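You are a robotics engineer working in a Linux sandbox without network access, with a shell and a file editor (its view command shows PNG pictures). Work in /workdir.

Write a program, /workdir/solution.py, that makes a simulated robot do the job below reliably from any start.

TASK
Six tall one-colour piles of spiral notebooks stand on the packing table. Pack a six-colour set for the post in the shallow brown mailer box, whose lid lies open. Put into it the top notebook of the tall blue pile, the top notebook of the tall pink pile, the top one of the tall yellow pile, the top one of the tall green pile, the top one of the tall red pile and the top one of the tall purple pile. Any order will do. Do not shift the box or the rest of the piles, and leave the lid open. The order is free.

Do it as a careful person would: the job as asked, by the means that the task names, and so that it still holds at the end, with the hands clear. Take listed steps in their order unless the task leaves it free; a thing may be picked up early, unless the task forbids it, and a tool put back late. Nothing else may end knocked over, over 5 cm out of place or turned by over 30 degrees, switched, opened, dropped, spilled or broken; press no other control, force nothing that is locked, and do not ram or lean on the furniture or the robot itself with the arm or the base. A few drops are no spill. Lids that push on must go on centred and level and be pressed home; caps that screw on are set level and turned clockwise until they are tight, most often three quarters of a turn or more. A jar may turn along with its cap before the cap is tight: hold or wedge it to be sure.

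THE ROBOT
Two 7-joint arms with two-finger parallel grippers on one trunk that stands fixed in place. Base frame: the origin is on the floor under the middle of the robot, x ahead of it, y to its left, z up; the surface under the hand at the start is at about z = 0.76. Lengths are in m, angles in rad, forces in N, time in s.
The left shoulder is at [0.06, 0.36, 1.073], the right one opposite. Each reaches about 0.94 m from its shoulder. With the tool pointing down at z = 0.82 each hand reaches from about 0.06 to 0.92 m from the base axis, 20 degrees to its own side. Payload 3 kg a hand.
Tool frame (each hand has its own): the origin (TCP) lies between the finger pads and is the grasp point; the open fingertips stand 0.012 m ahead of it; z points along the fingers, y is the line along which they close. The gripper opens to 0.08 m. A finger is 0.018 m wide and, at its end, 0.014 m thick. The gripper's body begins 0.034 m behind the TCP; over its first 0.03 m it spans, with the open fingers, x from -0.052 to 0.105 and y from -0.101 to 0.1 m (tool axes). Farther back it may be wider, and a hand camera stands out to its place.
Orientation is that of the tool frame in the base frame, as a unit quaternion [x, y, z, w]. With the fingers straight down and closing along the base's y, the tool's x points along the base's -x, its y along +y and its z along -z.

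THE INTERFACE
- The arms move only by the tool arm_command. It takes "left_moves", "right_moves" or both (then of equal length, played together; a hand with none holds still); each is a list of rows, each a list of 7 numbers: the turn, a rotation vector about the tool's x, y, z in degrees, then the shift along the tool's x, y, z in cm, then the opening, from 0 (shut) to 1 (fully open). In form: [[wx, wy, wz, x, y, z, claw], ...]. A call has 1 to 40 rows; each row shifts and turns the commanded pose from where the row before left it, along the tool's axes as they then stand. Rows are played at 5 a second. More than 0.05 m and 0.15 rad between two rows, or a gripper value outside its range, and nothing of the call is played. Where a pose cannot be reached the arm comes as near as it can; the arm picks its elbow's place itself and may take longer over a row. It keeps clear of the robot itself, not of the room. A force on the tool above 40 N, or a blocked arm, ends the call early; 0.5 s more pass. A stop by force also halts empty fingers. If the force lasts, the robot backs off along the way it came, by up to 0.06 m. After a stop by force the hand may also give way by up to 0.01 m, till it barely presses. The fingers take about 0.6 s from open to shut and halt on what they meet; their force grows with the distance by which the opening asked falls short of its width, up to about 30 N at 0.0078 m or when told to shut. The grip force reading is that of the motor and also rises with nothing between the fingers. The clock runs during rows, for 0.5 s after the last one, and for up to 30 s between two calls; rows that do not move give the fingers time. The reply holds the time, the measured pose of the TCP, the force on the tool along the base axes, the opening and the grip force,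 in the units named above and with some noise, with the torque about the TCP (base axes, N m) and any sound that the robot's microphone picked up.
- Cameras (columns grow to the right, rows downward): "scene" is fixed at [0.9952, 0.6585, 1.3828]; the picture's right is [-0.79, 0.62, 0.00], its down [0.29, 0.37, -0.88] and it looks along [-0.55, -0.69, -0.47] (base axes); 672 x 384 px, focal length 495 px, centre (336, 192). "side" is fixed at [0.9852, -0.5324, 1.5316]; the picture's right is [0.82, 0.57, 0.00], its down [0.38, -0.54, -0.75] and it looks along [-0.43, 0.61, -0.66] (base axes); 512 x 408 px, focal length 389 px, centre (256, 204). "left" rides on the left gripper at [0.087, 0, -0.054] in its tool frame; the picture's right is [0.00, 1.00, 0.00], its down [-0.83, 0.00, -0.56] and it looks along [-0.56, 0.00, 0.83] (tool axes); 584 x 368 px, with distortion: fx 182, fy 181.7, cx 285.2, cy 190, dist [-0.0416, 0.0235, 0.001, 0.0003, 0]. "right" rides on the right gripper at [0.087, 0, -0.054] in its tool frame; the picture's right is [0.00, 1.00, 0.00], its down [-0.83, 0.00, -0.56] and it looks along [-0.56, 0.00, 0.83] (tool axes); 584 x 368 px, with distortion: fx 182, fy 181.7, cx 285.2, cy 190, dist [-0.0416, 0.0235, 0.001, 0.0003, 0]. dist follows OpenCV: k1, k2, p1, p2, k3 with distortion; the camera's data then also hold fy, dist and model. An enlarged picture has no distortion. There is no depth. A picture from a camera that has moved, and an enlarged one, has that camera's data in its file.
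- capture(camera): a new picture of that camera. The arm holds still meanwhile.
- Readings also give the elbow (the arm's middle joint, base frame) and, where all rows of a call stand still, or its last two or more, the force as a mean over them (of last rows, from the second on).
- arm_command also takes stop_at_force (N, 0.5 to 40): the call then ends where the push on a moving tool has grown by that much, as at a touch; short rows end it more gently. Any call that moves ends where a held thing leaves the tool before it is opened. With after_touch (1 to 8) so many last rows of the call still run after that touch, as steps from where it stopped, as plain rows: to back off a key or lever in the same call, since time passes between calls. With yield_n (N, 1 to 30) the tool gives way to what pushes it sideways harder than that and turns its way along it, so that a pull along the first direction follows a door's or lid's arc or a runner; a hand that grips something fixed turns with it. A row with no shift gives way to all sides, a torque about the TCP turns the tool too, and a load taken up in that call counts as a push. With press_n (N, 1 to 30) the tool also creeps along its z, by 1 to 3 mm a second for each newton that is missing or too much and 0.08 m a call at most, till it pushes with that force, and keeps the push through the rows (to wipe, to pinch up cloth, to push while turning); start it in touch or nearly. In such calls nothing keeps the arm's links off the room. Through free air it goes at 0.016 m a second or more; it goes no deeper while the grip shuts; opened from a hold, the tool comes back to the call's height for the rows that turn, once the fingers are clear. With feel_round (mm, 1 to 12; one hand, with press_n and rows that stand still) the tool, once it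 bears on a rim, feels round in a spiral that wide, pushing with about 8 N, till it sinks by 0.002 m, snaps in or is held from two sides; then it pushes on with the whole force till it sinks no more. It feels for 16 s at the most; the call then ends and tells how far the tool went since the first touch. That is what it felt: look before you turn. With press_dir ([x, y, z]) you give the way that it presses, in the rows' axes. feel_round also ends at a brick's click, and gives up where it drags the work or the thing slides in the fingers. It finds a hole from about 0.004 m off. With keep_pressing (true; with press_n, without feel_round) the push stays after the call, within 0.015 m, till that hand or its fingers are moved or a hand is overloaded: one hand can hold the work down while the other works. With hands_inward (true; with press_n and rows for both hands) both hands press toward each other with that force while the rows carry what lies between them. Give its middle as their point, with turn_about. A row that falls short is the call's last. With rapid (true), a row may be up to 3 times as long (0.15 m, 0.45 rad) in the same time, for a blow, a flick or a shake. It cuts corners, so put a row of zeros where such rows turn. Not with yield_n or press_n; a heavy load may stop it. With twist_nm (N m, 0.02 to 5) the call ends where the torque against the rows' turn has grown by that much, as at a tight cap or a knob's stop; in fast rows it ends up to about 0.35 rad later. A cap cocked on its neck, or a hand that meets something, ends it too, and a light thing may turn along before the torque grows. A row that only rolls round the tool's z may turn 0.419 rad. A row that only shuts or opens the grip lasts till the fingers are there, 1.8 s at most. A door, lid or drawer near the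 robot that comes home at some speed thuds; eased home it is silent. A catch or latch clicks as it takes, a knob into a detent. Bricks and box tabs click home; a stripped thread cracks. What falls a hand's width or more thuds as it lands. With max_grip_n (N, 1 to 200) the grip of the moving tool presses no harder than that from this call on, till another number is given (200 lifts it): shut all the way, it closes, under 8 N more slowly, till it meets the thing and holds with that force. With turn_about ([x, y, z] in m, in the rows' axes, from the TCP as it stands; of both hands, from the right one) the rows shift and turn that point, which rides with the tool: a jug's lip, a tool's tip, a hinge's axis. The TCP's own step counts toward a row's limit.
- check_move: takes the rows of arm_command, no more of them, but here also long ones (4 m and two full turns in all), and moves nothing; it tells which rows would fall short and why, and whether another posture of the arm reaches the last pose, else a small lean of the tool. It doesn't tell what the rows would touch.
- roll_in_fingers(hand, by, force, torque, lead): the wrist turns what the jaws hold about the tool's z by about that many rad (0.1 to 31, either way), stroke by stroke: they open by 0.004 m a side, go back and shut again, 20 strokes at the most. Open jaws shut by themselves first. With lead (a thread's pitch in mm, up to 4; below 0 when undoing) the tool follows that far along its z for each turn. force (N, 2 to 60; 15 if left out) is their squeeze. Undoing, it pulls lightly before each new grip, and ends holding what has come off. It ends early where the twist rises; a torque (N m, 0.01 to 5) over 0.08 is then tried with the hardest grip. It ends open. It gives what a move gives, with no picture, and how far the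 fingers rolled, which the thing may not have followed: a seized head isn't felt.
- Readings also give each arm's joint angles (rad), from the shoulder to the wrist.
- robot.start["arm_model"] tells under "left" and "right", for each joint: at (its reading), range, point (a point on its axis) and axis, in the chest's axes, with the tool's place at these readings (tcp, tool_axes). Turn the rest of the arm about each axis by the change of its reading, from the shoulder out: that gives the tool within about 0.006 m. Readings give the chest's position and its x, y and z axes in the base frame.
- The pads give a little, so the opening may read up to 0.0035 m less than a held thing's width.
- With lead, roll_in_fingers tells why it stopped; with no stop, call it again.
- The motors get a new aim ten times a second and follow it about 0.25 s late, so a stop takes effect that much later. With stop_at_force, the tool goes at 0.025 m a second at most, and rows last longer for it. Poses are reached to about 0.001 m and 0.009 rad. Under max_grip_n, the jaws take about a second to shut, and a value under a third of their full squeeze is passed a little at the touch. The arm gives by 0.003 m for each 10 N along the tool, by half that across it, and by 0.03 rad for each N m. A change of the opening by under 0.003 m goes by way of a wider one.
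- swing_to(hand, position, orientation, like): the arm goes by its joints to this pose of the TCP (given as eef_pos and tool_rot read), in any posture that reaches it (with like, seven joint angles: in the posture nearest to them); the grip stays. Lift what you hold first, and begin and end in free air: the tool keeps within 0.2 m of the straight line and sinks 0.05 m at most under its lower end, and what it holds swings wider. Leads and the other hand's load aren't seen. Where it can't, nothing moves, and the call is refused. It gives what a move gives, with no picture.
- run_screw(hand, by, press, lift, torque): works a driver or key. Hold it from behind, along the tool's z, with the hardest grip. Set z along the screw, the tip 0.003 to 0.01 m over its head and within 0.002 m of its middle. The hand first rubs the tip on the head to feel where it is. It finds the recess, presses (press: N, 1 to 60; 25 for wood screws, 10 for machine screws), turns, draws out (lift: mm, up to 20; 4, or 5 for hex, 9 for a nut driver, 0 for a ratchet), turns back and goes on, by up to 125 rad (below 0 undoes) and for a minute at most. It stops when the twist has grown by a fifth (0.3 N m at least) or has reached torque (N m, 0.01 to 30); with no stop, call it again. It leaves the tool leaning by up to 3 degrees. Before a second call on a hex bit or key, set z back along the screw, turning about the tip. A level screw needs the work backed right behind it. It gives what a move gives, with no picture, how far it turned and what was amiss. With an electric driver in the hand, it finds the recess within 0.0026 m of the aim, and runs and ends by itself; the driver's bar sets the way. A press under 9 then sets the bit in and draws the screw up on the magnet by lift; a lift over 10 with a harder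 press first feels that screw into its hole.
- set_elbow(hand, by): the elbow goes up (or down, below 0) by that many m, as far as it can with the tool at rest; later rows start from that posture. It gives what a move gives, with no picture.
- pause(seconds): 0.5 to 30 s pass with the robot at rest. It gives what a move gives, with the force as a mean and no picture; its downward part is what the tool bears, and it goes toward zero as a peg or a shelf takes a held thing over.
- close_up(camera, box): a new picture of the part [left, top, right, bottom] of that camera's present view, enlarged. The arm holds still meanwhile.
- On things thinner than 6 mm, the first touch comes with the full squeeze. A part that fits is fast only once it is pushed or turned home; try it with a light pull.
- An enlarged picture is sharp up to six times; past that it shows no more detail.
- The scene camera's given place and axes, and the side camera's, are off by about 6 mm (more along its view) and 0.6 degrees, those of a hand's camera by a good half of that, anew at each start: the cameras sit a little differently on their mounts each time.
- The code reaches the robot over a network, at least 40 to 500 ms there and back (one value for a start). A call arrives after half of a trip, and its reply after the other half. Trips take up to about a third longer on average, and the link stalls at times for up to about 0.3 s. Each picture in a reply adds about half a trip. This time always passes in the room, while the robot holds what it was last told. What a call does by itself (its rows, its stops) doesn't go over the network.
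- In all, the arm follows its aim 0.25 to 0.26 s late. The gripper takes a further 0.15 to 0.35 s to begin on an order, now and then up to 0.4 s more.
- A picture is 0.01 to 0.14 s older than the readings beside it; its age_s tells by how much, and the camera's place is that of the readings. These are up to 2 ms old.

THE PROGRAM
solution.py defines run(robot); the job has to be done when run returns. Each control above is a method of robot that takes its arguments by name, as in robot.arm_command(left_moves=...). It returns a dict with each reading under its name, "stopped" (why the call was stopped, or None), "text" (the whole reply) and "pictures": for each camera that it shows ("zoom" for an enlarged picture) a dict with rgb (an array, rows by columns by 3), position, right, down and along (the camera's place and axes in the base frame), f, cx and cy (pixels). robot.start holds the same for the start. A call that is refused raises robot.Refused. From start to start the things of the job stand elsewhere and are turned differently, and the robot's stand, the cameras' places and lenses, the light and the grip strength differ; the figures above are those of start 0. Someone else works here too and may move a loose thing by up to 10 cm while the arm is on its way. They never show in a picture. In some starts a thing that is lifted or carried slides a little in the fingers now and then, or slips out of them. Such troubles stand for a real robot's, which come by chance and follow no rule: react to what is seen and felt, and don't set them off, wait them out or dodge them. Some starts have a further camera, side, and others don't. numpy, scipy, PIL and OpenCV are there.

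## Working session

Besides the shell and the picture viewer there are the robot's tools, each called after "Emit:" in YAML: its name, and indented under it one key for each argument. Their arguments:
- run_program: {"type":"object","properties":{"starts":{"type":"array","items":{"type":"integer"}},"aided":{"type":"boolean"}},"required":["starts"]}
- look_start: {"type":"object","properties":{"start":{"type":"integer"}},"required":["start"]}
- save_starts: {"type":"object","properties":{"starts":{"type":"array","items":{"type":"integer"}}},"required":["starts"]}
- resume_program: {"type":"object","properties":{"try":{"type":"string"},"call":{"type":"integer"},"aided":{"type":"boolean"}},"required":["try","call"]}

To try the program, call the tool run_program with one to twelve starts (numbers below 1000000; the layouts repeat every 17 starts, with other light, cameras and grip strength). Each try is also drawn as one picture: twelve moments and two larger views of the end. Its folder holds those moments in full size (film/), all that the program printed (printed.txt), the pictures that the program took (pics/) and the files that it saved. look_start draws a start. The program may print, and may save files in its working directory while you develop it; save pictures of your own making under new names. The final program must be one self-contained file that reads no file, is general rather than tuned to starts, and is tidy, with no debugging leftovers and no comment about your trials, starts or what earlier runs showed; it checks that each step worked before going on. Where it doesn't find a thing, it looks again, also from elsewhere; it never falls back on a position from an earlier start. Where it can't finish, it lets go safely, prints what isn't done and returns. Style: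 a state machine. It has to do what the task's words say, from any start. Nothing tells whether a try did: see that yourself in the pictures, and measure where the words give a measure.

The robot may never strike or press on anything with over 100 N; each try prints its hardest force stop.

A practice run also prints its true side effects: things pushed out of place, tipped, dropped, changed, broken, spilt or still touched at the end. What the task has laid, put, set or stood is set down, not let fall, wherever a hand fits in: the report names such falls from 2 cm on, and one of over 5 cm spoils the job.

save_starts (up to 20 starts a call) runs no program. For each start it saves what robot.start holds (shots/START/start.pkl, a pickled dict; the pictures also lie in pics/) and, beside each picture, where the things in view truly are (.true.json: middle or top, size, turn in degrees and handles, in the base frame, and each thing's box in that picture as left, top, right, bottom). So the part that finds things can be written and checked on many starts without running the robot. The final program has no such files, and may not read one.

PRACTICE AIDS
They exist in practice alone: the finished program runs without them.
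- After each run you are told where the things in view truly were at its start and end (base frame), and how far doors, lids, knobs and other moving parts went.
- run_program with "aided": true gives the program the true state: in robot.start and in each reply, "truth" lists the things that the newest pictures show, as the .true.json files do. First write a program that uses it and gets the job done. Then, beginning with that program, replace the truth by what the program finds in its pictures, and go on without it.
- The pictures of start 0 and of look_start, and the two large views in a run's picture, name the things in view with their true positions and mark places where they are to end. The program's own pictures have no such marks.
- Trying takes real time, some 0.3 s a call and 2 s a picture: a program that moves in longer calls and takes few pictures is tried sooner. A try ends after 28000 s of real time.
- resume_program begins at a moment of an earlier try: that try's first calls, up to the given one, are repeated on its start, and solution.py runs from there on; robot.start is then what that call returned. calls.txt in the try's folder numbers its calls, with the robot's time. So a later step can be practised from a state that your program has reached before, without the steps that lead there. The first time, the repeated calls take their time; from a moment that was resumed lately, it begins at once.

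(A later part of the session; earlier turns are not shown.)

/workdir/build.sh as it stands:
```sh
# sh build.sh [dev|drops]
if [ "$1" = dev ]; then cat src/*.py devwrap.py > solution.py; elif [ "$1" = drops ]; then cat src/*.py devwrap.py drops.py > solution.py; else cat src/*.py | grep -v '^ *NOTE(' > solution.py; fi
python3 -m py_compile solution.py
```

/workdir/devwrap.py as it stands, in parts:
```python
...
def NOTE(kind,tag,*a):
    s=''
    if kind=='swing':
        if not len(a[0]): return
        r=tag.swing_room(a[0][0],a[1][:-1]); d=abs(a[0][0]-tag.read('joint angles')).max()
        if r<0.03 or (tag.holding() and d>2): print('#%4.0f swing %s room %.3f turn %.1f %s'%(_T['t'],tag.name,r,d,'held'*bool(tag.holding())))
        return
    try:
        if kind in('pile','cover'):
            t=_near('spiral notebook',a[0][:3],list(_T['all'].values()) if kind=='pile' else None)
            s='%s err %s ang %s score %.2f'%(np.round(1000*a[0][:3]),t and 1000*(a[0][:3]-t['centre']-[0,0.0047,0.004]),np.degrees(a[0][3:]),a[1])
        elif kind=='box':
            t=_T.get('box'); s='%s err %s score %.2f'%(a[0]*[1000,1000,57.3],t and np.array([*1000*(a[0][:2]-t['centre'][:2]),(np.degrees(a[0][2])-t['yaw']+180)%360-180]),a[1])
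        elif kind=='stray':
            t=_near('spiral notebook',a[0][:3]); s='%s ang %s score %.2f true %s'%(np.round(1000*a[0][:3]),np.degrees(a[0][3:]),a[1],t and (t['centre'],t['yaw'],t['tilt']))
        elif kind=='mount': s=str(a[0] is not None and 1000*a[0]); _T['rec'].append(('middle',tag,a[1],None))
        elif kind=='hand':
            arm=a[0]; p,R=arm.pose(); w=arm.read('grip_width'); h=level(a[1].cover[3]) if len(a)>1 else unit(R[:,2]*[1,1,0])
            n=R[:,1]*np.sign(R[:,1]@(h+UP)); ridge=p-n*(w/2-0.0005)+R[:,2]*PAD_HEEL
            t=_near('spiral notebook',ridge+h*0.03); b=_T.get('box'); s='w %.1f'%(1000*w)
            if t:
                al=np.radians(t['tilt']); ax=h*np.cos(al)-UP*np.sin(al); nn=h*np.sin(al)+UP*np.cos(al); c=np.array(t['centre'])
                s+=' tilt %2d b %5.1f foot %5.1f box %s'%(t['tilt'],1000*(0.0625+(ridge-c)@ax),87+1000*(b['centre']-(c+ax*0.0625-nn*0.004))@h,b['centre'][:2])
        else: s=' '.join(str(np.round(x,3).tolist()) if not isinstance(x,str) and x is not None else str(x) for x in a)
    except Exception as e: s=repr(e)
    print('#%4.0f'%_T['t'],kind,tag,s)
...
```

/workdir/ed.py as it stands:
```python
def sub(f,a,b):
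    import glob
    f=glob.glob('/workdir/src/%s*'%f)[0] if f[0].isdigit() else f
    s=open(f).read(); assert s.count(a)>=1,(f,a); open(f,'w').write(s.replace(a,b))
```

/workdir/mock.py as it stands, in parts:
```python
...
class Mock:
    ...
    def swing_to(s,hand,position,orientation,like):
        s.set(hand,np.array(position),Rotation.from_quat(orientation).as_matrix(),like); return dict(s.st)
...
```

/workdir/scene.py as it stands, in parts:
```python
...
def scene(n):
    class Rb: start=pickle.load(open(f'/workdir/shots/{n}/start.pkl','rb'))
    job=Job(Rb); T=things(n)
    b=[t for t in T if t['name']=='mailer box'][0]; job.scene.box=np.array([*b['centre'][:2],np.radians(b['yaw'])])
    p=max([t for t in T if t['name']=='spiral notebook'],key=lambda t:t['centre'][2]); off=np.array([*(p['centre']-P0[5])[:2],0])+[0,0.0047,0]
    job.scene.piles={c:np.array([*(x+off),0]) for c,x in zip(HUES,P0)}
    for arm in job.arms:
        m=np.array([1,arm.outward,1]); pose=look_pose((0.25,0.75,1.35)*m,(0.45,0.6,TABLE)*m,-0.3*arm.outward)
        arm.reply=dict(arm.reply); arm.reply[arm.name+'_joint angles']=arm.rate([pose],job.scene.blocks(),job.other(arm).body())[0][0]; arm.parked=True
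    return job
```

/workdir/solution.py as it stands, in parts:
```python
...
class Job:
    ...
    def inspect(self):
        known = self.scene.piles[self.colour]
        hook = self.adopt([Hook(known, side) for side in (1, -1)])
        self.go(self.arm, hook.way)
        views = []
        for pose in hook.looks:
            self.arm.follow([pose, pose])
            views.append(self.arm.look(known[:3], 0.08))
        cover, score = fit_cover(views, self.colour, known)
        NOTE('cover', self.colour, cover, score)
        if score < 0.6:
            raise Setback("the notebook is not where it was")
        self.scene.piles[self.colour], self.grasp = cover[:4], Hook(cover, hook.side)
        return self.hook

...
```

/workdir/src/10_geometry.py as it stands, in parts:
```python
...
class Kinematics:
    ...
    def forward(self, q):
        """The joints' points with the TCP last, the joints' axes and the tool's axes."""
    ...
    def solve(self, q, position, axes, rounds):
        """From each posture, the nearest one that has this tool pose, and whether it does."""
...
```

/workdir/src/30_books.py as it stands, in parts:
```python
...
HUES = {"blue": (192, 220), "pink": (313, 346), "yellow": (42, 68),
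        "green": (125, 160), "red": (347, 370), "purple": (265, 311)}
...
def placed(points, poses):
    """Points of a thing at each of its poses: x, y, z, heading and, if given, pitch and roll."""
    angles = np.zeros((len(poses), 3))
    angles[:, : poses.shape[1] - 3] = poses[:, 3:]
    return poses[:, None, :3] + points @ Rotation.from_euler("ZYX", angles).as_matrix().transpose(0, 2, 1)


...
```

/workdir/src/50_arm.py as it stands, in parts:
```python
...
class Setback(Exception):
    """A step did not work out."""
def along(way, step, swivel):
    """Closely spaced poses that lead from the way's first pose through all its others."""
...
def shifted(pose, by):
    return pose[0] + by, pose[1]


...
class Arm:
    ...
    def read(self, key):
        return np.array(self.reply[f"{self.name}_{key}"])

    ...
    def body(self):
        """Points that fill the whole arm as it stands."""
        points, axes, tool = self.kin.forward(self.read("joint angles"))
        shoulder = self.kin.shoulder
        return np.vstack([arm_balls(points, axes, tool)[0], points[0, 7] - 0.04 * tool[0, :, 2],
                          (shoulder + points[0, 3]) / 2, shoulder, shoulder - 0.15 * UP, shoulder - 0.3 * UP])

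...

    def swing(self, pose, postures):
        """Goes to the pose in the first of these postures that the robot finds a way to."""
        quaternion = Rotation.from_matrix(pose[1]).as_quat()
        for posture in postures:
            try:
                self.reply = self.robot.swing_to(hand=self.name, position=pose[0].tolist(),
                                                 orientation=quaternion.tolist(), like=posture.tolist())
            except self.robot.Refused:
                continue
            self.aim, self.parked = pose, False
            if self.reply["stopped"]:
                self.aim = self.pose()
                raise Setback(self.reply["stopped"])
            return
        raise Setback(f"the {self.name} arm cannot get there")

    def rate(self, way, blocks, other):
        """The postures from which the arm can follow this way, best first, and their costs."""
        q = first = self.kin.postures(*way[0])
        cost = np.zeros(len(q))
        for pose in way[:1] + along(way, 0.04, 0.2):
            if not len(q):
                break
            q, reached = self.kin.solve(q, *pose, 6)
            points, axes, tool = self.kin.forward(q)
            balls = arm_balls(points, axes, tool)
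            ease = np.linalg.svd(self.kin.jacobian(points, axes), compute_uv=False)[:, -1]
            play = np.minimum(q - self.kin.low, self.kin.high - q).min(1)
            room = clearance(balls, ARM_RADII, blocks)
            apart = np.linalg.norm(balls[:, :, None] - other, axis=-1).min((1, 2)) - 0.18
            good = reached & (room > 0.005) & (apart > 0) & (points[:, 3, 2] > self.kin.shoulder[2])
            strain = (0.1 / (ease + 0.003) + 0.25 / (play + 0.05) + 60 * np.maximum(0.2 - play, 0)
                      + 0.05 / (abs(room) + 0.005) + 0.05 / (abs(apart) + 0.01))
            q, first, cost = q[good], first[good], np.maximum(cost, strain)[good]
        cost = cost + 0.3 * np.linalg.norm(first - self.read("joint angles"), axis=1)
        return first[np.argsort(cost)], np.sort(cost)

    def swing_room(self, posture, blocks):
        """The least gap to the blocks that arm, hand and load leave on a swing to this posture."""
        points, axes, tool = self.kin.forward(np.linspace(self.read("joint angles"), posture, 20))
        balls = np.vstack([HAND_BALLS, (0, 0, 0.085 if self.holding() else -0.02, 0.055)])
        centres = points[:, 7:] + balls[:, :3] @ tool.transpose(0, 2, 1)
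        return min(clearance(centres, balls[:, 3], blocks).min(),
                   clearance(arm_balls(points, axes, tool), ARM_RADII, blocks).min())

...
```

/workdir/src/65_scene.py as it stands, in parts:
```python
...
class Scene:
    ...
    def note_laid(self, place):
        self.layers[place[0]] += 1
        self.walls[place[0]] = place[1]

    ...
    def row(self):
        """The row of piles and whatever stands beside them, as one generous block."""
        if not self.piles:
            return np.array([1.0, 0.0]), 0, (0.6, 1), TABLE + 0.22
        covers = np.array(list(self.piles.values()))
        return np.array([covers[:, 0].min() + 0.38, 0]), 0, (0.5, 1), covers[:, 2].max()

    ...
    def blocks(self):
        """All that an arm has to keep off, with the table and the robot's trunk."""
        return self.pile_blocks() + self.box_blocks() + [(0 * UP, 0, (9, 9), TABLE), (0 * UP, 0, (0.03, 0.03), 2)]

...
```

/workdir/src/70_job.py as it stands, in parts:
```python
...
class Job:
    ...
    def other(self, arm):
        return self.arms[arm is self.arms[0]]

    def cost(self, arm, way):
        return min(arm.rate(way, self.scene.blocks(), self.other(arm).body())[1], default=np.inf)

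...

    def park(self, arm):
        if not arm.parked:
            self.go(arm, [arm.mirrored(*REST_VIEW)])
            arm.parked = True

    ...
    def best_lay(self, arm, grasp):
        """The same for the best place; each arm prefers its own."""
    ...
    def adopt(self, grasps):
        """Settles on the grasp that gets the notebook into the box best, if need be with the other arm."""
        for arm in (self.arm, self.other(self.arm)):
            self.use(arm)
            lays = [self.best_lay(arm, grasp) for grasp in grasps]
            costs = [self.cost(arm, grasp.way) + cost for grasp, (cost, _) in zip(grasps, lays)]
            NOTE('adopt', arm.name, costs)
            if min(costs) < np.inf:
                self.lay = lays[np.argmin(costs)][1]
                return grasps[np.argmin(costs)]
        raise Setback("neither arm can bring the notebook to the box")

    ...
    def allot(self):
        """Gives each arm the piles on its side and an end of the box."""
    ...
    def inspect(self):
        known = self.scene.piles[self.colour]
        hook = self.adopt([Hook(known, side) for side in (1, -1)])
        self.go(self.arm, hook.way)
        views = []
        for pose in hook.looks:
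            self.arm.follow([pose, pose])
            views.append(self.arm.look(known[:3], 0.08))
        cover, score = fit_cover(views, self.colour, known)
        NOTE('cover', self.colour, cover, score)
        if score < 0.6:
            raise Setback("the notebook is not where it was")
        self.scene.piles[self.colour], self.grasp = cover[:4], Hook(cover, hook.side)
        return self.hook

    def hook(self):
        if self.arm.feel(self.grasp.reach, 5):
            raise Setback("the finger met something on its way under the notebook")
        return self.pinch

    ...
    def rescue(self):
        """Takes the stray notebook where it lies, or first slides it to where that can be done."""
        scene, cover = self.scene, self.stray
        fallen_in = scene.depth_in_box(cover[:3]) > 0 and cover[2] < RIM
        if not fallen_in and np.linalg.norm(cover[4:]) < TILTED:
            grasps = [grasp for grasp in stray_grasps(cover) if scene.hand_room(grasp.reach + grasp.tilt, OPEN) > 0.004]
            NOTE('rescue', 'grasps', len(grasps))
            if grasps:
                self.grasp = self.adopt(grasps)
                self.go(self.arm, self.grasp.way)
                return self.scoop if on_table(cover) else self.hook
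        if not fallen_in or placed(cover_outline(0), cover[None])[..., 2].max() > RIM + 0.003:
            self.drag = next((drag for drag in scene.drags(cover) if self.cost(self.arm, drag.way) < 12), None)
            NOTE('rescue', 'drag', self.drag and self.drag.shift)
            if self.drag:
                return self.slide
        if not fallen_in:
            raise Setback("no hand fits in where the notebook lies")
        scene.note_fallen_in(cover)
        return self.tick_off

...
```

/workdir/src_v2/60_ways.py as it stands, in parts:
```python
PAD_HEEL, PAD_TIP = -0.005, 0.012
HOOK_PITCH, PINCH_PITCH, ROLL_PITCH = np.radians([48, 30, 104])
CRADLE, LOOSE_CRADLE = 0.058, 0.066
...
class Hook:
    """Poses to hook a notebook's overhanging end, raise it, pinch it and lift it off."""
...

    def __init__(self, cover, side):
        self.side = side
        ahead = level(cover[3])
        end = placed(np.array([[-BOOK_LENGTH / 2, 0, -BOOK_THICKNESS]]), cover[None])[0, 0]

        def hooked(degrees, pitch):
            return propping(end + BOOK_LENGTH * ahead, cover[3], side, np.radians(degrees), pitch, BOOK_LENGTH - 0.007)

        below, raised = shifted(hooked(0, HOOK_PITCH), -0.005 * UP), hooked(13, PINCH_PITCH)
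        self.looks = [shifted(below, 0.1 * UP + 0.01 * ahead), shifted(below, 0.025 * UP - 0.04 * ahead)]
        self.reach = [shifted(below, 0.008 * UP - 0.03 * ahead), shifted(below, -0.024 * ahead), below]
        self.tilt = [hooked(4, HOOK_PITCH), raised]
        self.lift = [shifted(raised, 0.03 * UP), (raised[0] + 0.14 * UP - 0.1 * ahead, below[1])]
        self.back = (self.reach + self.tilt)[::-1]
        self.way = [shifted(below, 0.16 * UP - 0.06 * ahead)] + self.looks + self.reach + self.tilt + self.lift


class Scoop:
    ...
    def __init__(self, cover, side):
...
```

```bash
cd /workdir && cat > t14.py <<'E'
exec(open('scene.py').read())
job=scene(7); a=job.arms[0]; print(a.kin.low,a.kin.high); print(job.arms[1].kin.low,job.arms[1].kin.high)
job.allot()
for c in ('purple','red','green'):
    for sd in (1,-1):
        h=Hook(job.scene.piles[c],sd); q,k=a.rate(h.way,job.scene.blocks(),job.other(a).body()); cost,lay=job.best_lay(a,h); q2,k2=a.rate(lay.way,job.scene.blocks(),job.other(a).body())
        print(c,sd,len(q),q[0],k[0].round(1),'q7',q[:,6].min().round(1),q[:,6].max().round(1),'| lay',lay.place,round(cost,1),q2[:1])
E
python3 t14.py; grep -h 'held' runs/031_*/printed.txt | awk '{print $(NF-1)}' | sort | uniq -c | tr '\n' ' '
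```

```text
[-2.86 -1.73 -2.86  0.1  -2.86 -0.58 -3.65] [2.86 1.73 2.86 3.04 2.86 3.12 2.08]
[-2.86 -1.73 -2.86  0.1  -2.86 -0.58 -3.65] [2.86 1.73 2.86 3.04 2.86 3.12 2.08]
purple 1 38 [-1.21  0.71  1.56  2.02 -1.43  0.73 -0.51] 3.0 q7 -2.2 -0.5 | lay (1, -1) 5.7 [[ 0.78  0.44  0.23  1.6  -0.19  0.54 -1.44]]
purple -1 11 [-1.59 -0.95  1.52  2.02  1.42  0.71  0.91] 3.5 q7 0.9 2.0 | lay (1, -1) 4.9 [[ 1.13  0.45 -0.06  1.57 -0.09  0.55  1.76]]
red 1 50 [-0.92  0.6   1.47  2.01 -1.44  0.78 -0.28] 2.9 q7 -1.9 -0.3 | lay (1, -1) 5.7 [[ 0.78  0.44  0.23  1.6  -0.19  0.54 -1.44]]
red -1 12 [ 1.62  0.39 -1.29  2.12  0.25  0.23  1.84] 5.6 q7 1.2 2.1 | lay (1, -1) 4.9 [[ 1.13  0.45 -0.06  1.57 -0.09  0.55  1.76]]
green 1 44 [-0.37  0.45  1.04  1.84 -1.26  0.74 -0.21] 2.8 q7 -1.3 -0.2 | lay (1, -1) 5.7 [[ 0.78  0.44  0.23  1.6  -0.19  0.54 -1.44]]
green -1 27 [-0.49  0.59  1.24  1.83 -1.4   0.86 -3.32] 3.2 q7 -3.6 2.1 | lay (1, -1) 4.9 [[ 1.13  0.45 -0.06  1.57 -0.09  0.55  1.76]]
      2 2.0       3 2.1       1 2.2       5 2.3       2 2.4       4 2.5       4 2.7       1 2.8       1 2.9       5 3.0       4 3.1       3 3.2       2 3.3       1 3.4 
```

```bash
cd /workdir && python3 - <<'E'
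from ed import sub
s=open('src/50_arm.py').read()
a=s.index('    def swing(self, pose, postures):'); b=s.index('    def rate(self')
s=s[:a]+'''    def swing(self, posture, pose=None):
        """Goes by the joints to this posture, which has this pose; tells whether the robot found a way."""
        if pose is None:
            points, _, tool = self.kin.forward(posture)
            pose = points[0, 7], Rotation.from_matrix(tool[0]).as_matrix()
        try:
            self.reply = self.robot.swing_to(hand=self.name, like=posture.tolist(), position=pose[0].tolist(),
                                             orientation=Rotation.from_matrix(pose[1]).as_quat().tolist())
        except self.robot.Refused:
            return False
        self.aim, self.parked = pose, False
        if self.reply["stopped"]:
            self.aim = self.pose()
            raise Setback(self.reply["stopped"])
        return True

'''+s[b:]
open('src/50_arm.py','w').write(s)
sub('50','''follow this way, best first, and their costs."""''','''follow this way, and their costs."""''')
sub('50','''        cost = cost + 0.3 * np.linalg.norm(first - self.read("joint angles"), axis=1)
        return first[np.argsort(cost)], np.sort(cost)
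''','''        return first, cost + 0.3 * np.linalg.norm(first - self.read("joint angles"), axis=1)
''')
s=open('src/70_job.py').read()
a=s.index('    def cost(self, arm, way):'); b=s.index('    def park(self')
s=s[:a]+'''    def rate(self, arm, way, sequel=None):
        """The arm's postures for a way, best first, and their costs, with that of swinging on to a sequel."""
        postures, costs = arm.rate(way, self.scene.blocks(), self.other(arm).body())
        if sequel:
            costs += 0.15 * ((postures[:, None] - self.rate(arm, sequel)[0][:1]) ** 2).sum((1, 2))
        return postures[np.argsort(costs)], np.sort(costs)

    def cost(self, arm, way, sequel=None):
        return min(self.rate(arm, way, sequel)[1], default=np.inf)

    def roomy(self, arm, postures):
        """The postures that the arm can swing to with the most room, the first twenty before the rest."""
        blocks = self.scene.blocks() + [self.scene.row()]
        rooms = [min(round(arm.swing_room(q, blocks), 2), 0.02) for q in postures[:40]]
        order = sorted(range(len(rooms)), key=lambda k: (k // 20, -rooms[k]))
        return [postures[k] for k in order if rooms[k] > max(rooms) - 0.025]

    def go(self, arm, way, sequel=None):
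        """Swings the arm to the start of the way, in a posture that suits all of it; by stages if need be."""
        for _ in range(3):
            postures = self.roomy(arm, self.rate(arm, way, sequel)[0])
            NOTE('swing', arm, postures, self.scene.blocks())
            if any(arm.swing(q, way[0]) for q in postures):
                return
            if not any(arm.swing((q + arm.read("joint angles")) / 2) for q in postures):
                break
        raise Setback(f"the {arm.name} arm cannot get there")

'''+s[b:]
open('src/70_job.py','w').write(s)
sub('70','''[self.cost(arm, grasp.way) + cost for grasp, (cost, _) in zip(grasps, lays)]''','''[self.cost(arm, grasp.way, lay.way) + cost for grasp, (cost, lay) in zip(grasps, lays)]''')
sub('70','self.go(self.arm, hook.way)','self.go(self.arm, hook.way, self.lay.way)')
sub('70','self.go(self.arm, self.grasp.way)','self.go(self.arm, self.grasp.way, self.lay.way)')
sub('devwrap.py','a[1][:-1]','a[1]')
E
cat > t10.py <<'E'
exec(open('scene.py').read())
def NOTE(k,t,*a):
    if k=='allot': print(' L',np.round(a[0],1),'R',np.round(a[1],1),a[2],end=' ')
def put(job,arm,way,seq=None,run=False):
    q=job.roomy(arm,job.rate(arm,way,seq)[0])[0]; d=abs(q-arm.read('joint angles')).max(); r=arm.swing_room(q,job.scene.blocks())
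    if run:
        for p in along(way,0.04,0.2): q=arm.kin.solve(q,*p,6)[0][0]
    arm.reply[arm.name+'_joint angles']=q; return d,r
for n in map(int,sys.argv[1:]):
    t=time.time(); job=scene(n); print(n,job.scene.box*[1,1,57.3],job.scene.piles['green'][:2],end=''); job.allot(); print()
    s=''; rest=[a.read('joint angles') for a in job.arms]
    for arm,c in job.todo:
        job.arm=arm; job.scene.begun.add(c); o=job.other(arm); o.reply[o.name+'_joint angles']=rest[job.arms.index(o)]
        g=job.adopt([Hook(job.scene.piles[c],sd) for sd in (1,-1)]); lay=job.lay; job.scene.note_laid(lay.place)
        d1,r1=put(job,job.arm,g.way,lay.way,True); d2,r2=put(job,job.arm,lay.way)
        s+=' |%s%+d %+d%+d %d %.0f t%.1f,%.1f r%d'%(job.arm.name[0],g.side,*lay.place,np.degrees(lay.steepest)+.5,job.cost(job.arm,lay.way),d1,d2,1000*min(r1,r2))
    print('   ',s,'%.0fs'%(time.time()-t),flush=True)
E
(python3 t10.py 0 1 2 3 4 5 6 7 8 > /tmp/a.txt & python3 t10.py 9 10 11 12 13 14 15 16 > /tmp/b.txt; wait); cat /tmp/a.txt /tmp/b.txt
```

```text
0 [  0.33   0.14 122.01] [0.71 0.07] L [ 6.1 12.3  2.9  3. ] R [3.  2.9 3.  2.9] [(-1, 1), (1, -1)] 
     |r-1 +1-1 90 2 t1.4,1.2 r116 |r-1 +1-1 90 2 t0.5,0.8 r138 |r-1 +1-1 90 2 t0.4,0.3 r128 |l+1 -1+1 90 3 t1.4,2.4 r145 |l+1 -1+1 90 2 t2.8,2.8 r140 |l+1 -1+1 90 2 t2.9,2.9 r142 14s
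1 [ 0.54  0.19 57.  ] [0.86 0.02] L [2.5 2.7 2.7 2.7] R [99.   4.5  3.1  3.3] [(1, 1), (-1, 1)] 
     |r-1 -1+1 90 2 t1.6,2.4 r116 |r-1 -1+1 90 2 t2.6,2.5 r139 |r-1 -1+1 90 2 t2.6,2.6 r116 |l+1 +1+1 90 2 t1.8,1.7 r94 |l+1 +1+1 90 2 t1.8,1.9 r94 |l+1 +1+1 90 2 t1.9,1.9 r136 13s
2 [  0.47  -0.2  -67.  ] [0.71 0.07] L [6.6 8.4 3.7 4.8] R [5.7 7.3 3.2 4.4] [(-1, 1), (1, 1)] 
     |l+1 -1+1 90 2 t1.4,2.1 r145 |l+1 -1+1 90 2 t1.5,1.8 r118 |l+1 -1+1 90 2 t1.1,1.2 r139 |r-1 +1+1 90 2 t1.4,0.7 r116 |r-1 +1+1 90 2 t0.7,0.7 r147 |r-1 +1+1 90 2 t1.0,0.8 r138 18s
3 [ 0.51 -0.04 40.  ] [0.81 0.17] L [3.4 2.8 3.  2.9] R [2.7 2.7 2.8 2.9] [(-1, -1), (1, 1)] 
     |l+1 -1-1 90 2 t1.4,0.5 r145 |l+1 -1-1 90 2 t0.5,0.5 r140 |l+1 -1-1 90 2 t0.7,0.7 r148 |r+1 +1+1 90 2 t1.9,1.7 r21 |r+1 +1+1 90 2 t2.4,1.8 r78 |r-1 +1+1 90 2 t1.3,2.9 r140 12s
4 [  0.5    0.08 -75.01] [0.76 0.12] L [4.5 5.7 2.9 4.2] R [4.6 6.2 3.2 4.7] [(-1, 1), (1, 1)] 
     |r-1 +1+1 90 2 t1.4,0.7 r116 |r-1 +1+1 90 2 t0.3,0.3 r148 |r-1 +1+1 90 2 t0.5,0.4 r128 |l+1 -1+1 90 2 t1.4,1.1 r145 |l+1 -1+1 90 2 t0.7,0.8 r146 |l+1 -1+1 90 2 t0.6,0.5 r148 18s
5 [  0.54  -0.01 -46.  ] [0.76 0.07] L [7.1 8.9 3.  3.4] R [7.  9.1 2.8 3.6] [(-1, 1), (1, 1)] 
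     |l+1 -1+1 90 2 t1.3,1.4 r130 |l+1 -1+1 90 2 t0.9,1.0 r118 |l+1 -1+1 90 2 t0.8,0.8 r148 |r-1 +1+1 90 2 t1.3,0.7 r116 |r-1 +1+1 90 2 t0.7,0.7 r148 |r-1 +1+1 90 2 t0.8,0.9 r140 21s
6 [  0.48   0.08 -71.01] [0.71 0.07] L [6.  7.4 4.1 5.4] R [6.1 7.9 4.3 5.7] [(-1, 1), (1, 1)] 
     |r-1 +1+1 90 2 t1.4,1.1 r116 |r-1 +1+1 90 2 t0.3,0.6 r148 |r-1 +1+1 90 2 t0.3,0.2 r128 |l+1 -1+1 90 2 t1.4,1.0 r145 |l+1 -1+1 90 2 t0.7,0.7 r148 |l+1 -1+1 90 2 t0.5,0.5 r148 21s
7 [ 0.47 -0.32 35.  ] [0.76 0.02] L [99.   5.4 99.   6.4] R [3.4 2.5 2.8 3.3] [(1, -1), (-1, 1)] 
     |l+1 +1-1 90 4 t1.4,1.9 r145 |l+1 +1-1 90 3 t0.8,0.7 r147 |l+1 +1-1 90 3 t0.9,0.9 r148 |r+1 -1+1 90 2 t2.1,2.0 r52 |r-1 -1+1 90 3 t1.0,2.9 r101 |r-1 -1+1 90 2 t3.0,3.1 r125 15s
8 [ 0.5   0.09 45.  ] [0.71 0.07] L [14.8  7.7  4.   2.9] R [15.   7.9  3.9  3.1] [(1, -1), (-1, -1)] 
     |r-1 -1-1 90 2 t1.4,1.8 r116 |r-1 -1-1 90 2 t1.1,1.4 r132 |r-1 -1-1 90 2 t0.7,1.0 r125 |l+1 +1-1 90 2 t1.4,0.7 r145 |l+1 +1-1 90 2 t0.8,0.8 r145 |l+1 +1-1 90 2 t1.0,1.0 r143 21s
9 [  0.42   0.21 -60.  ] [0.71 0.07] L [ 2.7  3.9 11.   2.9] R [ 3.   4.7  3.3 99. ] [(-1, -1), (1, 1)] 
     |r-1 +1+1 90 2 t1.4,1.6 r116 |r-1 +1+1 90 2 t0.8,1.1 r143 |r-1 +1+1 90 2 t0.4,0.7 r126 |l+1 -1-1 90 3 t1.4,2.7 r145 |l+1 -1-1 90 3 t3.1,3.1 r140 |l+1 -1-1 90 3 t3.2,3.2 r131 16s
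10 [  0.33  -0.06 -91.01] [0.71 0.12] L [2.8 2.6 3.  2.9] R [7.3 2.7 2.9 2.8] [(1, -1), (-1, -1)] 
     |l-1 +1-1 90 2 t2.0,1.3 r50 |l+1 +1-1 90 2 t1.5,2.9 r121 |l+1 +1-1 90 2 t3.1,3.2 r148 |r-1 -1-1 90 2 t1.3,3.0 r116 |r-1 -1-1 90 2 t3.2,3.2 r144 |r-1 -1-1 90 2 t3.3,3.3 r139 12s
11 [  0.38  -0.1  110.01] [0.71 0.07] L [2.7 2.8 2.9 3. ] R [2.5 2.7 2.8 6.6] [(-1, 1), (1, 1)] 
     |l-1 -1+1 90 2 t2.0,1.3 r27 |l+1 -1+1 90 2 t1.9,2.8 r104 |l+1 -1+1 90 2 t3.0,3.0 r148 |r-1 +1+1 90 3 t4.3,2.2 r116 |r-1 +1+1 90 2 t2.1,2.1 r148 |r-1 +1+1 90 3 t2.1,2.1 r140 11s
12 [  0.49  -0.02 -33.  ] [0.81 0.17] L [2.8 2.5 3.  2.9] R [2.8 3.  2.8 2.9] [(1, -1), (-1, 1)] 
     |l-1 +1-1 90 2 t1.9,1.3 r144 |l-1 +1-1 90 2 t1.2,1.3 r53 |l-1 +1-1 90 2 t1.5,1.5 r16 |r-1 -1+1 90 2 t1.7,0.9 r116 |r-1 -1+1 90 2 t0.9,1.0 r145 |r-1 -1+1 90 2 t1.0,1.1 r139 11s
13 [ 0.52  0.04 31.  ] [0.86 0.02] L [2.7 2.9 2.9 2.9] R [2.6 2.9 2.8 3. ] [(-1, -1), (1, 1)] 
     |r-1 +1+1 90 2 t1.6,2.1 r116 |r-1 +1+1 90 2 t2.2,2.3 r143 |r-1 +1+1 90 2 t2.4,2.4 r119 |l+1 -1-1 90 2 t1.8,0.7 r145 |l+1 -1-1 90 2 t0.9,0.9 r137 |l+1 -1-1 90 2 t1.0,1.0 r142 12s
14 [  0.33  -0.31 -91.01] [0.71 0.02] L [99.  99.   4.6  3.4] R [99.   6.9 99.   6.2] [(-1, -1), (1, -1)] 
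     |l+1 -1-1 90 3 t1.3,2.7 r145 |l+1 -1-1 90 2 t3.0,3.0 r146 |l+1 -1-1 90 2 t3.1,3.1 r148 |r+1 +1-1 70 2 t1.8,3.1 r89 |r-1 +1-1 60 2 t1.3,1.9 r52 |r-1 +1-1 60 2 t1.9,2.2 r140 19s
15 [ 0.4  -0.32 55.  ] [0.76 0.07] L [99.   3.4 99.   5.2] R [ 2.4  3.2  4.1 99. ] [(1, -1), (-1, 1)] 
     |l+1 +1-1 90 2 t1.3,1.9 r145 |l+1 +1-1 90 2 t1.3,1.5 r131 |l+1 +1-1 90 2 t0.9,1.1 r148 |r+1 -1+1 90 4 t2.0,1.9 r28 |r+1 -1+1 90 3 t2.0,2.0 r23 |r+1 -1+1 90 3 t3.2,3.2 r87 19s
16 [ 0.58 -0.21 11.  ] [0.91 0.07] L [99.   6.3 99.   3.6] R [2.3 2.6 2.8 2.8] [(-1, -1), (1, 1)] 
     |l+1 -1-1 90 3 t1.8,1.1 r145 |l+1 -1-1 90 2 t1.3,1.3 r141 |l+1 -1-1 90 2 t1.3,1.4 r145 |r+1 +1+1 90 2 t1.9,1.3 r116 |r+1 +1+1 90 2 t1.6,1.5 r102 |r-1 +1+1 90 2 t1.4,1.6 r126 14s
```

```bash
cd /workdir && cat > t15.py <<'E'
src=open('t10.py').read()
exec(src[:src.index('for n in map')])
_scene=scene
def scene(n):
    rng=np.random.default_rng(n); job=_scene(0)
    while True:
        off=np.array([rng.choice([0,0,0.05,0.1,0.15,0.2]),rng.choice([-0.1,-0.05,0,0.05,0.1]),0])
        box=np.array([rng.uniform(0.3,0.62),rng.uniform(-0.36,0.36),rng.uniform(-np.pi,np.pi)])
        pts=placed(np.array([(0.13,0.09,0),(0.13,-0.09,0),(-0.39,0.09,0),(-0.39,-0.09,0),(-0.44,0.12,0),(-0.44,-0.12,0)]),np.insert(box,2,0)[None])[0]
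        if pts[:,0].max()<0.66+off[0] and pts[:,0].min()>0.05: break
    job.scene.box=box; job.scene.piles={c:np.array([*(x+off),0]) for c,x in zip(HUES,P0)}
    return job
body=src[src.index('for n in map'):].replace("for n in map(int,sys.argv[1:]):","def one(n):")
exec(body)
for n in range(int(sys.argv[1]),int(sys.argv[2])):
    try: one(n)
    except Exception as e: print('   FAIL',repr(e),flush=True)
E
(OMP_NUM_THREADS=1 timeout 560 python3 t15.py 100 130 > /tmp/a.txt & OMP_NUM_THREADS=1 timeout 560 python3 t15.py 130 160 > /tmp/b.txt; wait); cat > t16.py <<'E'
import re
L=(open('/tmp/a.txt').read()+open('/tmp/b.txt').read()).split('\n'); n=0
for h,l in zip(L,L[1:]):
    if not l.startswith('   '): continue
    n+=1; P=re.findall(r'\|(\w)\S+ \S+ (\d+) (\S+) t(\S+),(\S+) r(\S+)',l)
    if 'FAIL' in l or any(int(p[1])<90 or float(p[2])>6 or float(p[4])>3.6 or int(p[5])<15 for p in P) or sum(p[0]=='l' for p in P)!=3: print(h); print(l)
print(n)
E
python3 t16.py
```

```text
100 [  0.36   0.35 -77.5 ] [0.71 0.11] L [99.   2.8 99.   5.7] R [ 3.5 99.  99.  99. ] [(-1, -1), (1, 1)] 
     |r-1 +1+1 90 2 t1.3,2.2 r116 |r-1 +1+1 90 2 t1.5,1.6 r128 |r-1 +1+1 90 2 t1.0,1.1 r126 |l-1 -1-1 80 3 t2.0,2.0 r47 |l+1 -1-1 70 4 t1.3,1.8 r41 |l+1 -1-1 70 4 t2.0,1.9 r64 16s
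101 [  0.6    0.27 -48.91] [0.81 0.01] L [17.3 99.   3.   4.1] R [18.4 99.   8.4 99. ] [(-1, 1), (1, 1)] 
     |r+1 -1+1 70 3 t2.0,0.7 r28 |r+1 -1+1 70 3 t0.8,0.6 r28 |r+1 -1+1 70 3 t0.6,0.5 r20 |l+1 -1+1 90 2 t1.6,0.8 r144 |l+1 -1+1 90 2 t0.8,0.6 r148 |l+1 +1+1 60 2 t1.1,1.0 r148 20s
108 [  0.5   -0.28 -53.78] [0.71 0.16] L [99.  99.   4.9  6.1] R [34.7 99.   4.1  5.3] [(-1, 1), (1, 1)] 
     |l+1 -1+1 90 2 t4.2,1.6 r81 |l+1 -1+1 90 2 t1.3,1.2 r81 |l+1 -1+1 90 2 t1.4,1.2 r89 |r-1 -1+1 90 2 t1.4,1.2 r116 |r-1 -1+1 90 2 t1.3,1.3 r90 |r-1 +1+1 60 3 t1.4,1.4 r90 21s
110 [  0.44   0.02 -84.69] [ 0.91 -0.04] L [2.6 2.5 2.8 2.7] R [2.6 2.5 2.8 2.8] [(-1, -1), (1, -1)] 
   FAIL Setback('neither arm can bring the notebook to the box')
114 [ 0.35 -0.05 73.49] [0.71 0.11] L [2.6 2.7 2.9 2.9] R [2.6 2.6 3.  3.1] [(-1, 1), (1, 1)] 
     |l-1 -1+1 90 2 t2.0,1.5 r47 |l+1 -1+1 90 9 t1.4,3.2 r116 |l-1 -1+1 90 2 t2.8,2.2 r53 |r-1 +1+1 90 2 t1.3,2.8 r116 |r-1 +1+1 90 2 t3.0,3.0 r144 |r-1 +1+1 90 2 t3.1,3.1 r139 13s
122 [   0.36   -0.09 -104.66] [0.91 0.16] L [2.7 2.7 2.9 2.9] R [6.5 2.7 2.9 2.8] [(1, -1), (-1, -1)] 
   FAIL Setback('neither arm can bring the notebook to the box')
123 [   0.32   -0.2  -113.63] [0.71 0.11] L [3.8 3.3 3.  3.1] R [99.  10.9  5.2  3. ] [(1, -1), (-1, -1)] 
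     |l-1 +1-1 90 2 t2.0,1.5 r47 |l+1 -1+1 90 2 t1.7,1.2 r100 |l-1 +1-1 90 2 t3.3,2.5 r29 |r-1 +1-1 60 4 t1.3,2.9 r116 |r-1 -1+1 90 7 t3.0,1.1 r141 |r+1 -1+1 90 4 t3.6,0.7 r132 17s
124 [ 0.55  0.34 89.31] [0.91 0.11] L [2.3 2.5 2.6 2.7] R [99.  99.  99.   7.3] [(1, 1), (-1, -1)] 
     |r-1 -1-1 80 4 t1.9,1.4 r116 |r-1 -1-1 90 5 t0.9,1.2 r123 |r-1 -1-1 90 5 t0.7,0.5 r84 |l+1 +1+1 90 2 t1.8,2.2 r145 |l+1 +1+1 90 2 t1.9,1.9 r148 |l+1 +1+1 90 2 t2.6,2.6 r131 16s
129 [  0.55   0.3  -51.33] [0.76 0.11] L [8.1 9.6 3.8 9.3] R [11.2 99.   8.9 99. ] [(-1, 1), (1, 1)] 
     |r-1 +1+1 80 3 t1.4,1.8 r116 |r-1 +1+1 90 4 t0.7,0.9 r148 |r-1 +1+1 90 4 t0.8,0.8 r124 |l+1 -1+1 90 2 t1.4,1.1 r145 |l+1 -1+1 90 2 t0.7,0.8 r148 |l+1 -1+1 90 2 t0.8,0.6 r148 21s
132 [  0.39   0.35 168.21] [0.91 0.16] L [12.1 13.9  3.   2.8] R [99.   4.4 99.   6.3] [(-1, -1), (1, -1)] 
   FAIL Setback('neither arm can bring the notebook to the box')
136 [ 0.46  0.06 45.21] [ 0.91 -0.04] L [2.5 2.7 2.8 2.8] R [2.6 2.8 2.9 3. ] [(-1, -1), (1, 1)] 
   FAIL Setback('neither arm can bring the notebook to the box')
138 [   0.49    0.11 -119.2 ] [0.91 0.16] L [2.5 2.5 2.7 2.7] R [2.7 2.6 3.2 3.1] [(-1, 1), (1, -1)] 
   FAIL Setback('neither arm can bring the notebook to the box')
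139 [  0.33   0.19 -97.19] [0.91 0.16] L [16.1  2.8 99.   5.2] R [3.  2.8 4.9 3.3] [(1, -1), (-1, -1)] 
   FAIL Setback('neither arm can bring the notebook to the box')
144 [  0.32   0.32 116.77] [0.76 0.01] L [10.5 99.   4.9 99. ] R [99.  99.   6.8  3.5] [(1, 1), (-1, -1)] 
     |r-1 -1-1 90 3 t1.5,2.3 r116 |r-1 -1-1 90 2 t1.4,1.7 r124 |r-1 -1-1 90 2 t1.0,1.2 r121 |l-1 +1+1 60 4 t1.9,2.1 r37 |l-1 +1+1 60 3 t2.1,2.1 r15 |l-1 +1+1 60 2 t3.0,3.0 r83 19s
146 [  0.42  -0.05 -57.82] [0.91 0.16] L [2.9 2.5 2.9 2.9] R [2.6 2.5 2.8 2.8] [(1, -1), (-1, -1)] 
   FAIL Setback('neither arm can bring the notebook to the box')
150 [  0.6    0.2  -59.65] [ 0.81 -0.04] L [ 9.2 19.1  4.2 15.8] R [ 9.9 99.   7.2 99. ] [(-1, 1), (1, 1)] 
     |r-1 +1+1 80 2 t1.5,1.6 r116 |r-1 +1+1 90 3 t1.2,1.3 r118 |r-1 +1+1 90 2 t0.7,0.8 r122 |l+1 -1+1 90 2 t1.7,0.6 r145 |l+1 -1+1 90 2 t0.8,0.7 r148 |l+1 -1+1 90 2 t1.1,1.0 r148 22s
152 [  0.55   0.3  -45.99] [0.86 0.06] L [2.4 2.5 2.7 2.6] R [ 6.6 99.   8.4 99. ] [(-1, -1), (1, 1)] 
     |r-1 +1+1 80 4 t1.7,1.4 r116 |r-1 +1+1 80 3 t0.9,1.0 r138 |r-1 +1+1 90 5 t0.6,0.8 r123 |l-1 -1-1 90 2 t1.8,1.7 r134 |l-1 -1-1 90 2 t2.0,1.9 r58 |l-1 -1-1 90 2 t1.9,1.9 r64 15s
156 [   0.3    -0.29 -153.62] [ 0.91 -0.04] L [ 4.9 99.   3.4 99. ] R [99.  99.   6.5  7.5] [(1, 1), (-1, 1)] 
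   FAIL Setback('neither arm can bring the notebook to the box')
159 [  0.48  -0.1  -75.7 ] [0.91 0.16] L [2.8 2.9 2.9 2.9] R [2.5 2.4 2.7 2.7] [(-1, -1), (1, -1)] 
   FAIL Setback('neither arm can bring the notebook to the box')
60
```

```bash
cd /workdir && cat > t14.py <<'E'
exec(open('scene.py').read())
job=scene(16); a=job.arms[0]; job.scene.piles={}
for pitch in (48,42,36):
  HOOK_PITCH=np.radians(pitch)
  for x,y in ((0.865,0.0),(0.915,0.06),(0.915,0.04),(0.915,0.0),(0.94,0.0),(0.965,0.06),(0.965,0),(1.0,0.3)):
    s=''
    for sd in (1,-1):
        h=Hook(np.array([x,y,0.9,0]),sd)
        s+=' | %.1f %s'%(job.cost(a,h.way),''.join('x' if job.cost(a,[p])==np.inf else '.' for p in h.way))
    print(pitch,x,y,s)
E
python3 t14.py
```

```text
48 0.865 0.0  | 2.8 .......... | 3.8 ..........
48 0.915 0.06  | 3.0 .......... | 4.4 ..........
48 0.915 0.04  | 3.4 .......... | 4.7 ..........
48 0.915 0.0  | inf .x........ | inf .x........
48 0.94 0.0  | inf .x...xx... | inf .x...xx...
48 0.965 0.06  | inf .x...xx... | inf .x...xx...
48 0.965 0  | inf .xxxxxxxx. | inf .xxxxxxxx.
48 1.0 0.3  | inf .x...xx... | inf .x...xx...
42 0.865 0.0  | 2.7 .......... | 3.9 ..........
42 0.915 0.06  | 2.9 .......... | 4.4 ..........
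42 0.915 0.04  | 3.0 .......... | 4.5 ..........
42 0.915 0.0  | 3.7 .......... | 12.6 ..........
42 0.94 0.0  | inf .x...xx... | inf .x...xx...
42 0.965 0.06  | inf .x...xx... | inf .x...xx...
42 0.965 0  | inf .x.xxxxxx. | inf .x.xxxxxx.
42 1.0 0.3  | 4.7 .......... | 5.0 ..........
36 0.865 0.0  | 2.7 .......... | 3.2 ..........
36 0.915 0.06  | 2.9 .......... | 4.4 ..........
36 0.915 0.04  | 2.9 .......... | 4.5 ..........
36 0.915 0.0  | 3.2 .......... | 11.6 ..........
36 0.94 0.0  | inf .x...xx... | inf .x...xx...
36 0.965 0.06  | inf .x...xx... | inf .x...xx...
36 0.965 0  | inf .x..xxxxx. | inf .x..xxxxx.
36 1.0 0.3  | 3.7 .......... | 4.0 ..........
```

```bash
cd /workdir && cat > t14.py <<'E'
exec(open('scene.py').read())
job=scene(16); a=job.arms[0]; job.scene.piles={}
def W(p): return np.linalg.norm(p[0]-0.21*p[1][:,2]-a.kin.shoulder)
for x,y in ((0.865,0.0),(0.915,0.06),(0.915,0.04),(0.915,0.02),(0.915,0.0),(0.925,0.0),(0.93,0),(0.95,0.3),(0.98,0.3)):
    s=''
    for sd in (1,-1):
        h=Hook(np.array([x,y,0.9,0]),sd)
        s+=' | '+' '.join('%.3f:%.1f'%(W(p),job.cost(a,[p])) for p in (h.looks[0],shifted(h.looks[0],[-0.025,0,0]),h.reach[-1],h.tilt[0],h.tilt[1],h.lift[0]))
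    print(x,y,s)
E
python3 t14.py
```

```text
0.865 0.0  | 0.750:2.7 0.729:2.6 0.736:2.9 0.736:2.8 0.696:2.8 0.695:2.6 | 0.750:3.4 0.729:3.2 0.736:3.7 0.736:3.5 0.696:3.0 0.695:2.9
0.915 0.06  | 0.769:3.1 0.746:2.7 0.754:3.2 0.754:3.1 0.711:2.8 0.711:2.7 | 0.769:3.6 0.746:3.2 0.754:4.1 0.754:3.8 0.711:3.2 0.711:3.2
0.915 0.04  | 0.777:3.4 0.754:2.8 0.762:3.3 0.762:3.2 0.720:2.8 0.720:2.7 | 0.777:4.0 0.754:3.3 0.762:4.4 0.762:4.4 0.720:3.3 0.720:3.3
0.915 0.02  | 0.785:4.3 0.763:2.9 0.771:3.6 0.771:3.6 0.729:2.9 0.729:2.8 | 0.785:5.2 0.763:3.5 0.771:5.0 0.771:4.9 0.729:3.4 0.729:3.4
0.915 0.0  | 0.794:inf 0.772:3.1 0.780:4.7 0.780:4.5 0.739:3.1 0.739:2.9 | 0.794:inf 0.772:3.8 0.780:14.9 0.780:14.6 0.739:3.6 0.739:3.6
0.925 0.0  | 0.803:inf 0.781:3.6 0.789:inf 0.789:inf 0.747:3.3 0.747:3.1 | 0.803:inf 0.781:4.5 0.789:inf 0.789:inf 0.747:3.9 0.747:3.9
0.93 0  | 0.807:inf 0.785:4.2 0.793:inf 0.793:inf 0.752:3.5 0.752:3.3 | 0.807:inf 0.785:5.2 0.793:inf 0.793:inf 0.752:4.2 0.752:4.1
0.95 0.3  | 0.745:2.7 0.720:2.5 0.729:2.9 0.730:2.9 0.683:3.3 0.683:3.2 | 0.745:3.1 0.720:2.8 0.729:3.2 0.730:3.2 0.683:3.8 0.683:3.6
0.98 0.3  | 0.775:3.6 0.750:2.8 0.759:3.4 0.759:3.4 0.713:3.5 0.712:3.4 | 0.775:4.0 0.750:3.2 0.759:3.7 0.759:3.7 0.713:3.8 0.712:3.6
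```

```bash
cd /workdir && python3 - <<'E'
from ed import sub
if 'STRETCH_PITCH' not in open('src/60_ways.py').read():
    sub('60','HOOK_PITCH, PINCH_PITCH, ROLL_PITCH = np.radians([48, 30, 104])','HOOK_PITCH, STRETCH_PITCH, PINCH_PITCH, ROLL_PITCH = np.radians([48, 41, 30, 104])')
    sub('60','''    def __init__(self, cover, side):
        self.side = side
''','''    def __init__(self, cover, side, hook_pitch=HOOK_PITCH):
        self.side = side
''')
    sub('60','hooked(0, HOOK_PITCH)','hooked(0, hook_pitch)')
    sub('60','hooked(4, HOOK_PITCH)','hooked(4, hook_pitch)')
    sub('70','''        hook = self.adopt([Hook(known, side) for side in (1, -1)])
''','''        distance = np.linalg.norm(known[:2] - self.arm.kin.shoulder[:2])
        pitch = np.interp(distance, (0.91, 0.93), (HOOK_PITCH, STRETCH_PITCH))
        hook = self.adopt([Hook(known, side, pitch) for side in (1, -1)])
''')
    sub('70','Hook(cover, hook.side)','Hook(cover, hook.side, pitch)')
s=open('t10.py').read()
if 'job.park=' not in s:
    s=s.replace("    for arm,c in job.todo:","    job.park=lambda a: a.reply.__setitem__(a.name+'_joint angles',rest[job.arms.index(a)])\n    for arm,c in job.todo:")
    open('t10.py','w').write(s)
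E
sed 's/rng.choice(\[0,0,0.05,0.1,0.15,0.2\])/rng.choice([0.15,0.2,0.2])/' t15.py > t17.py
(OMP_NUM_THREADS=1 timeout 400 python3 t17.py 200 212 > /tmp/a.txt & OMP_NUM_THREADS=1 timeout 400 python3 t17.py 212 224 > /tmp/b.txt; wait); python3 t16.py | grep -B1 -E 'FAIL|^[0-9]+$' | cut -c1-150
sh build.sh dev; sed -i 's/(0.91, 0.93), (HOOK/(0.5, 0.6), (HOOK/' solution.py; grep -c '(0.5, 0.6), (HOOK' solution.py
```

```text
     |r-1 +1+1 90 2 t2.0,0.6 r116 |r-1 +1+1 90 2 t0.9,0.7 r148 |l+1 -1-1 90 2 t1.5,2.0 r119 |l+1 -1-1 90 2 t2.3,2.3 r134 |l+1 -1-1 90 2 t2.6,2.7 r139 
24
1
```

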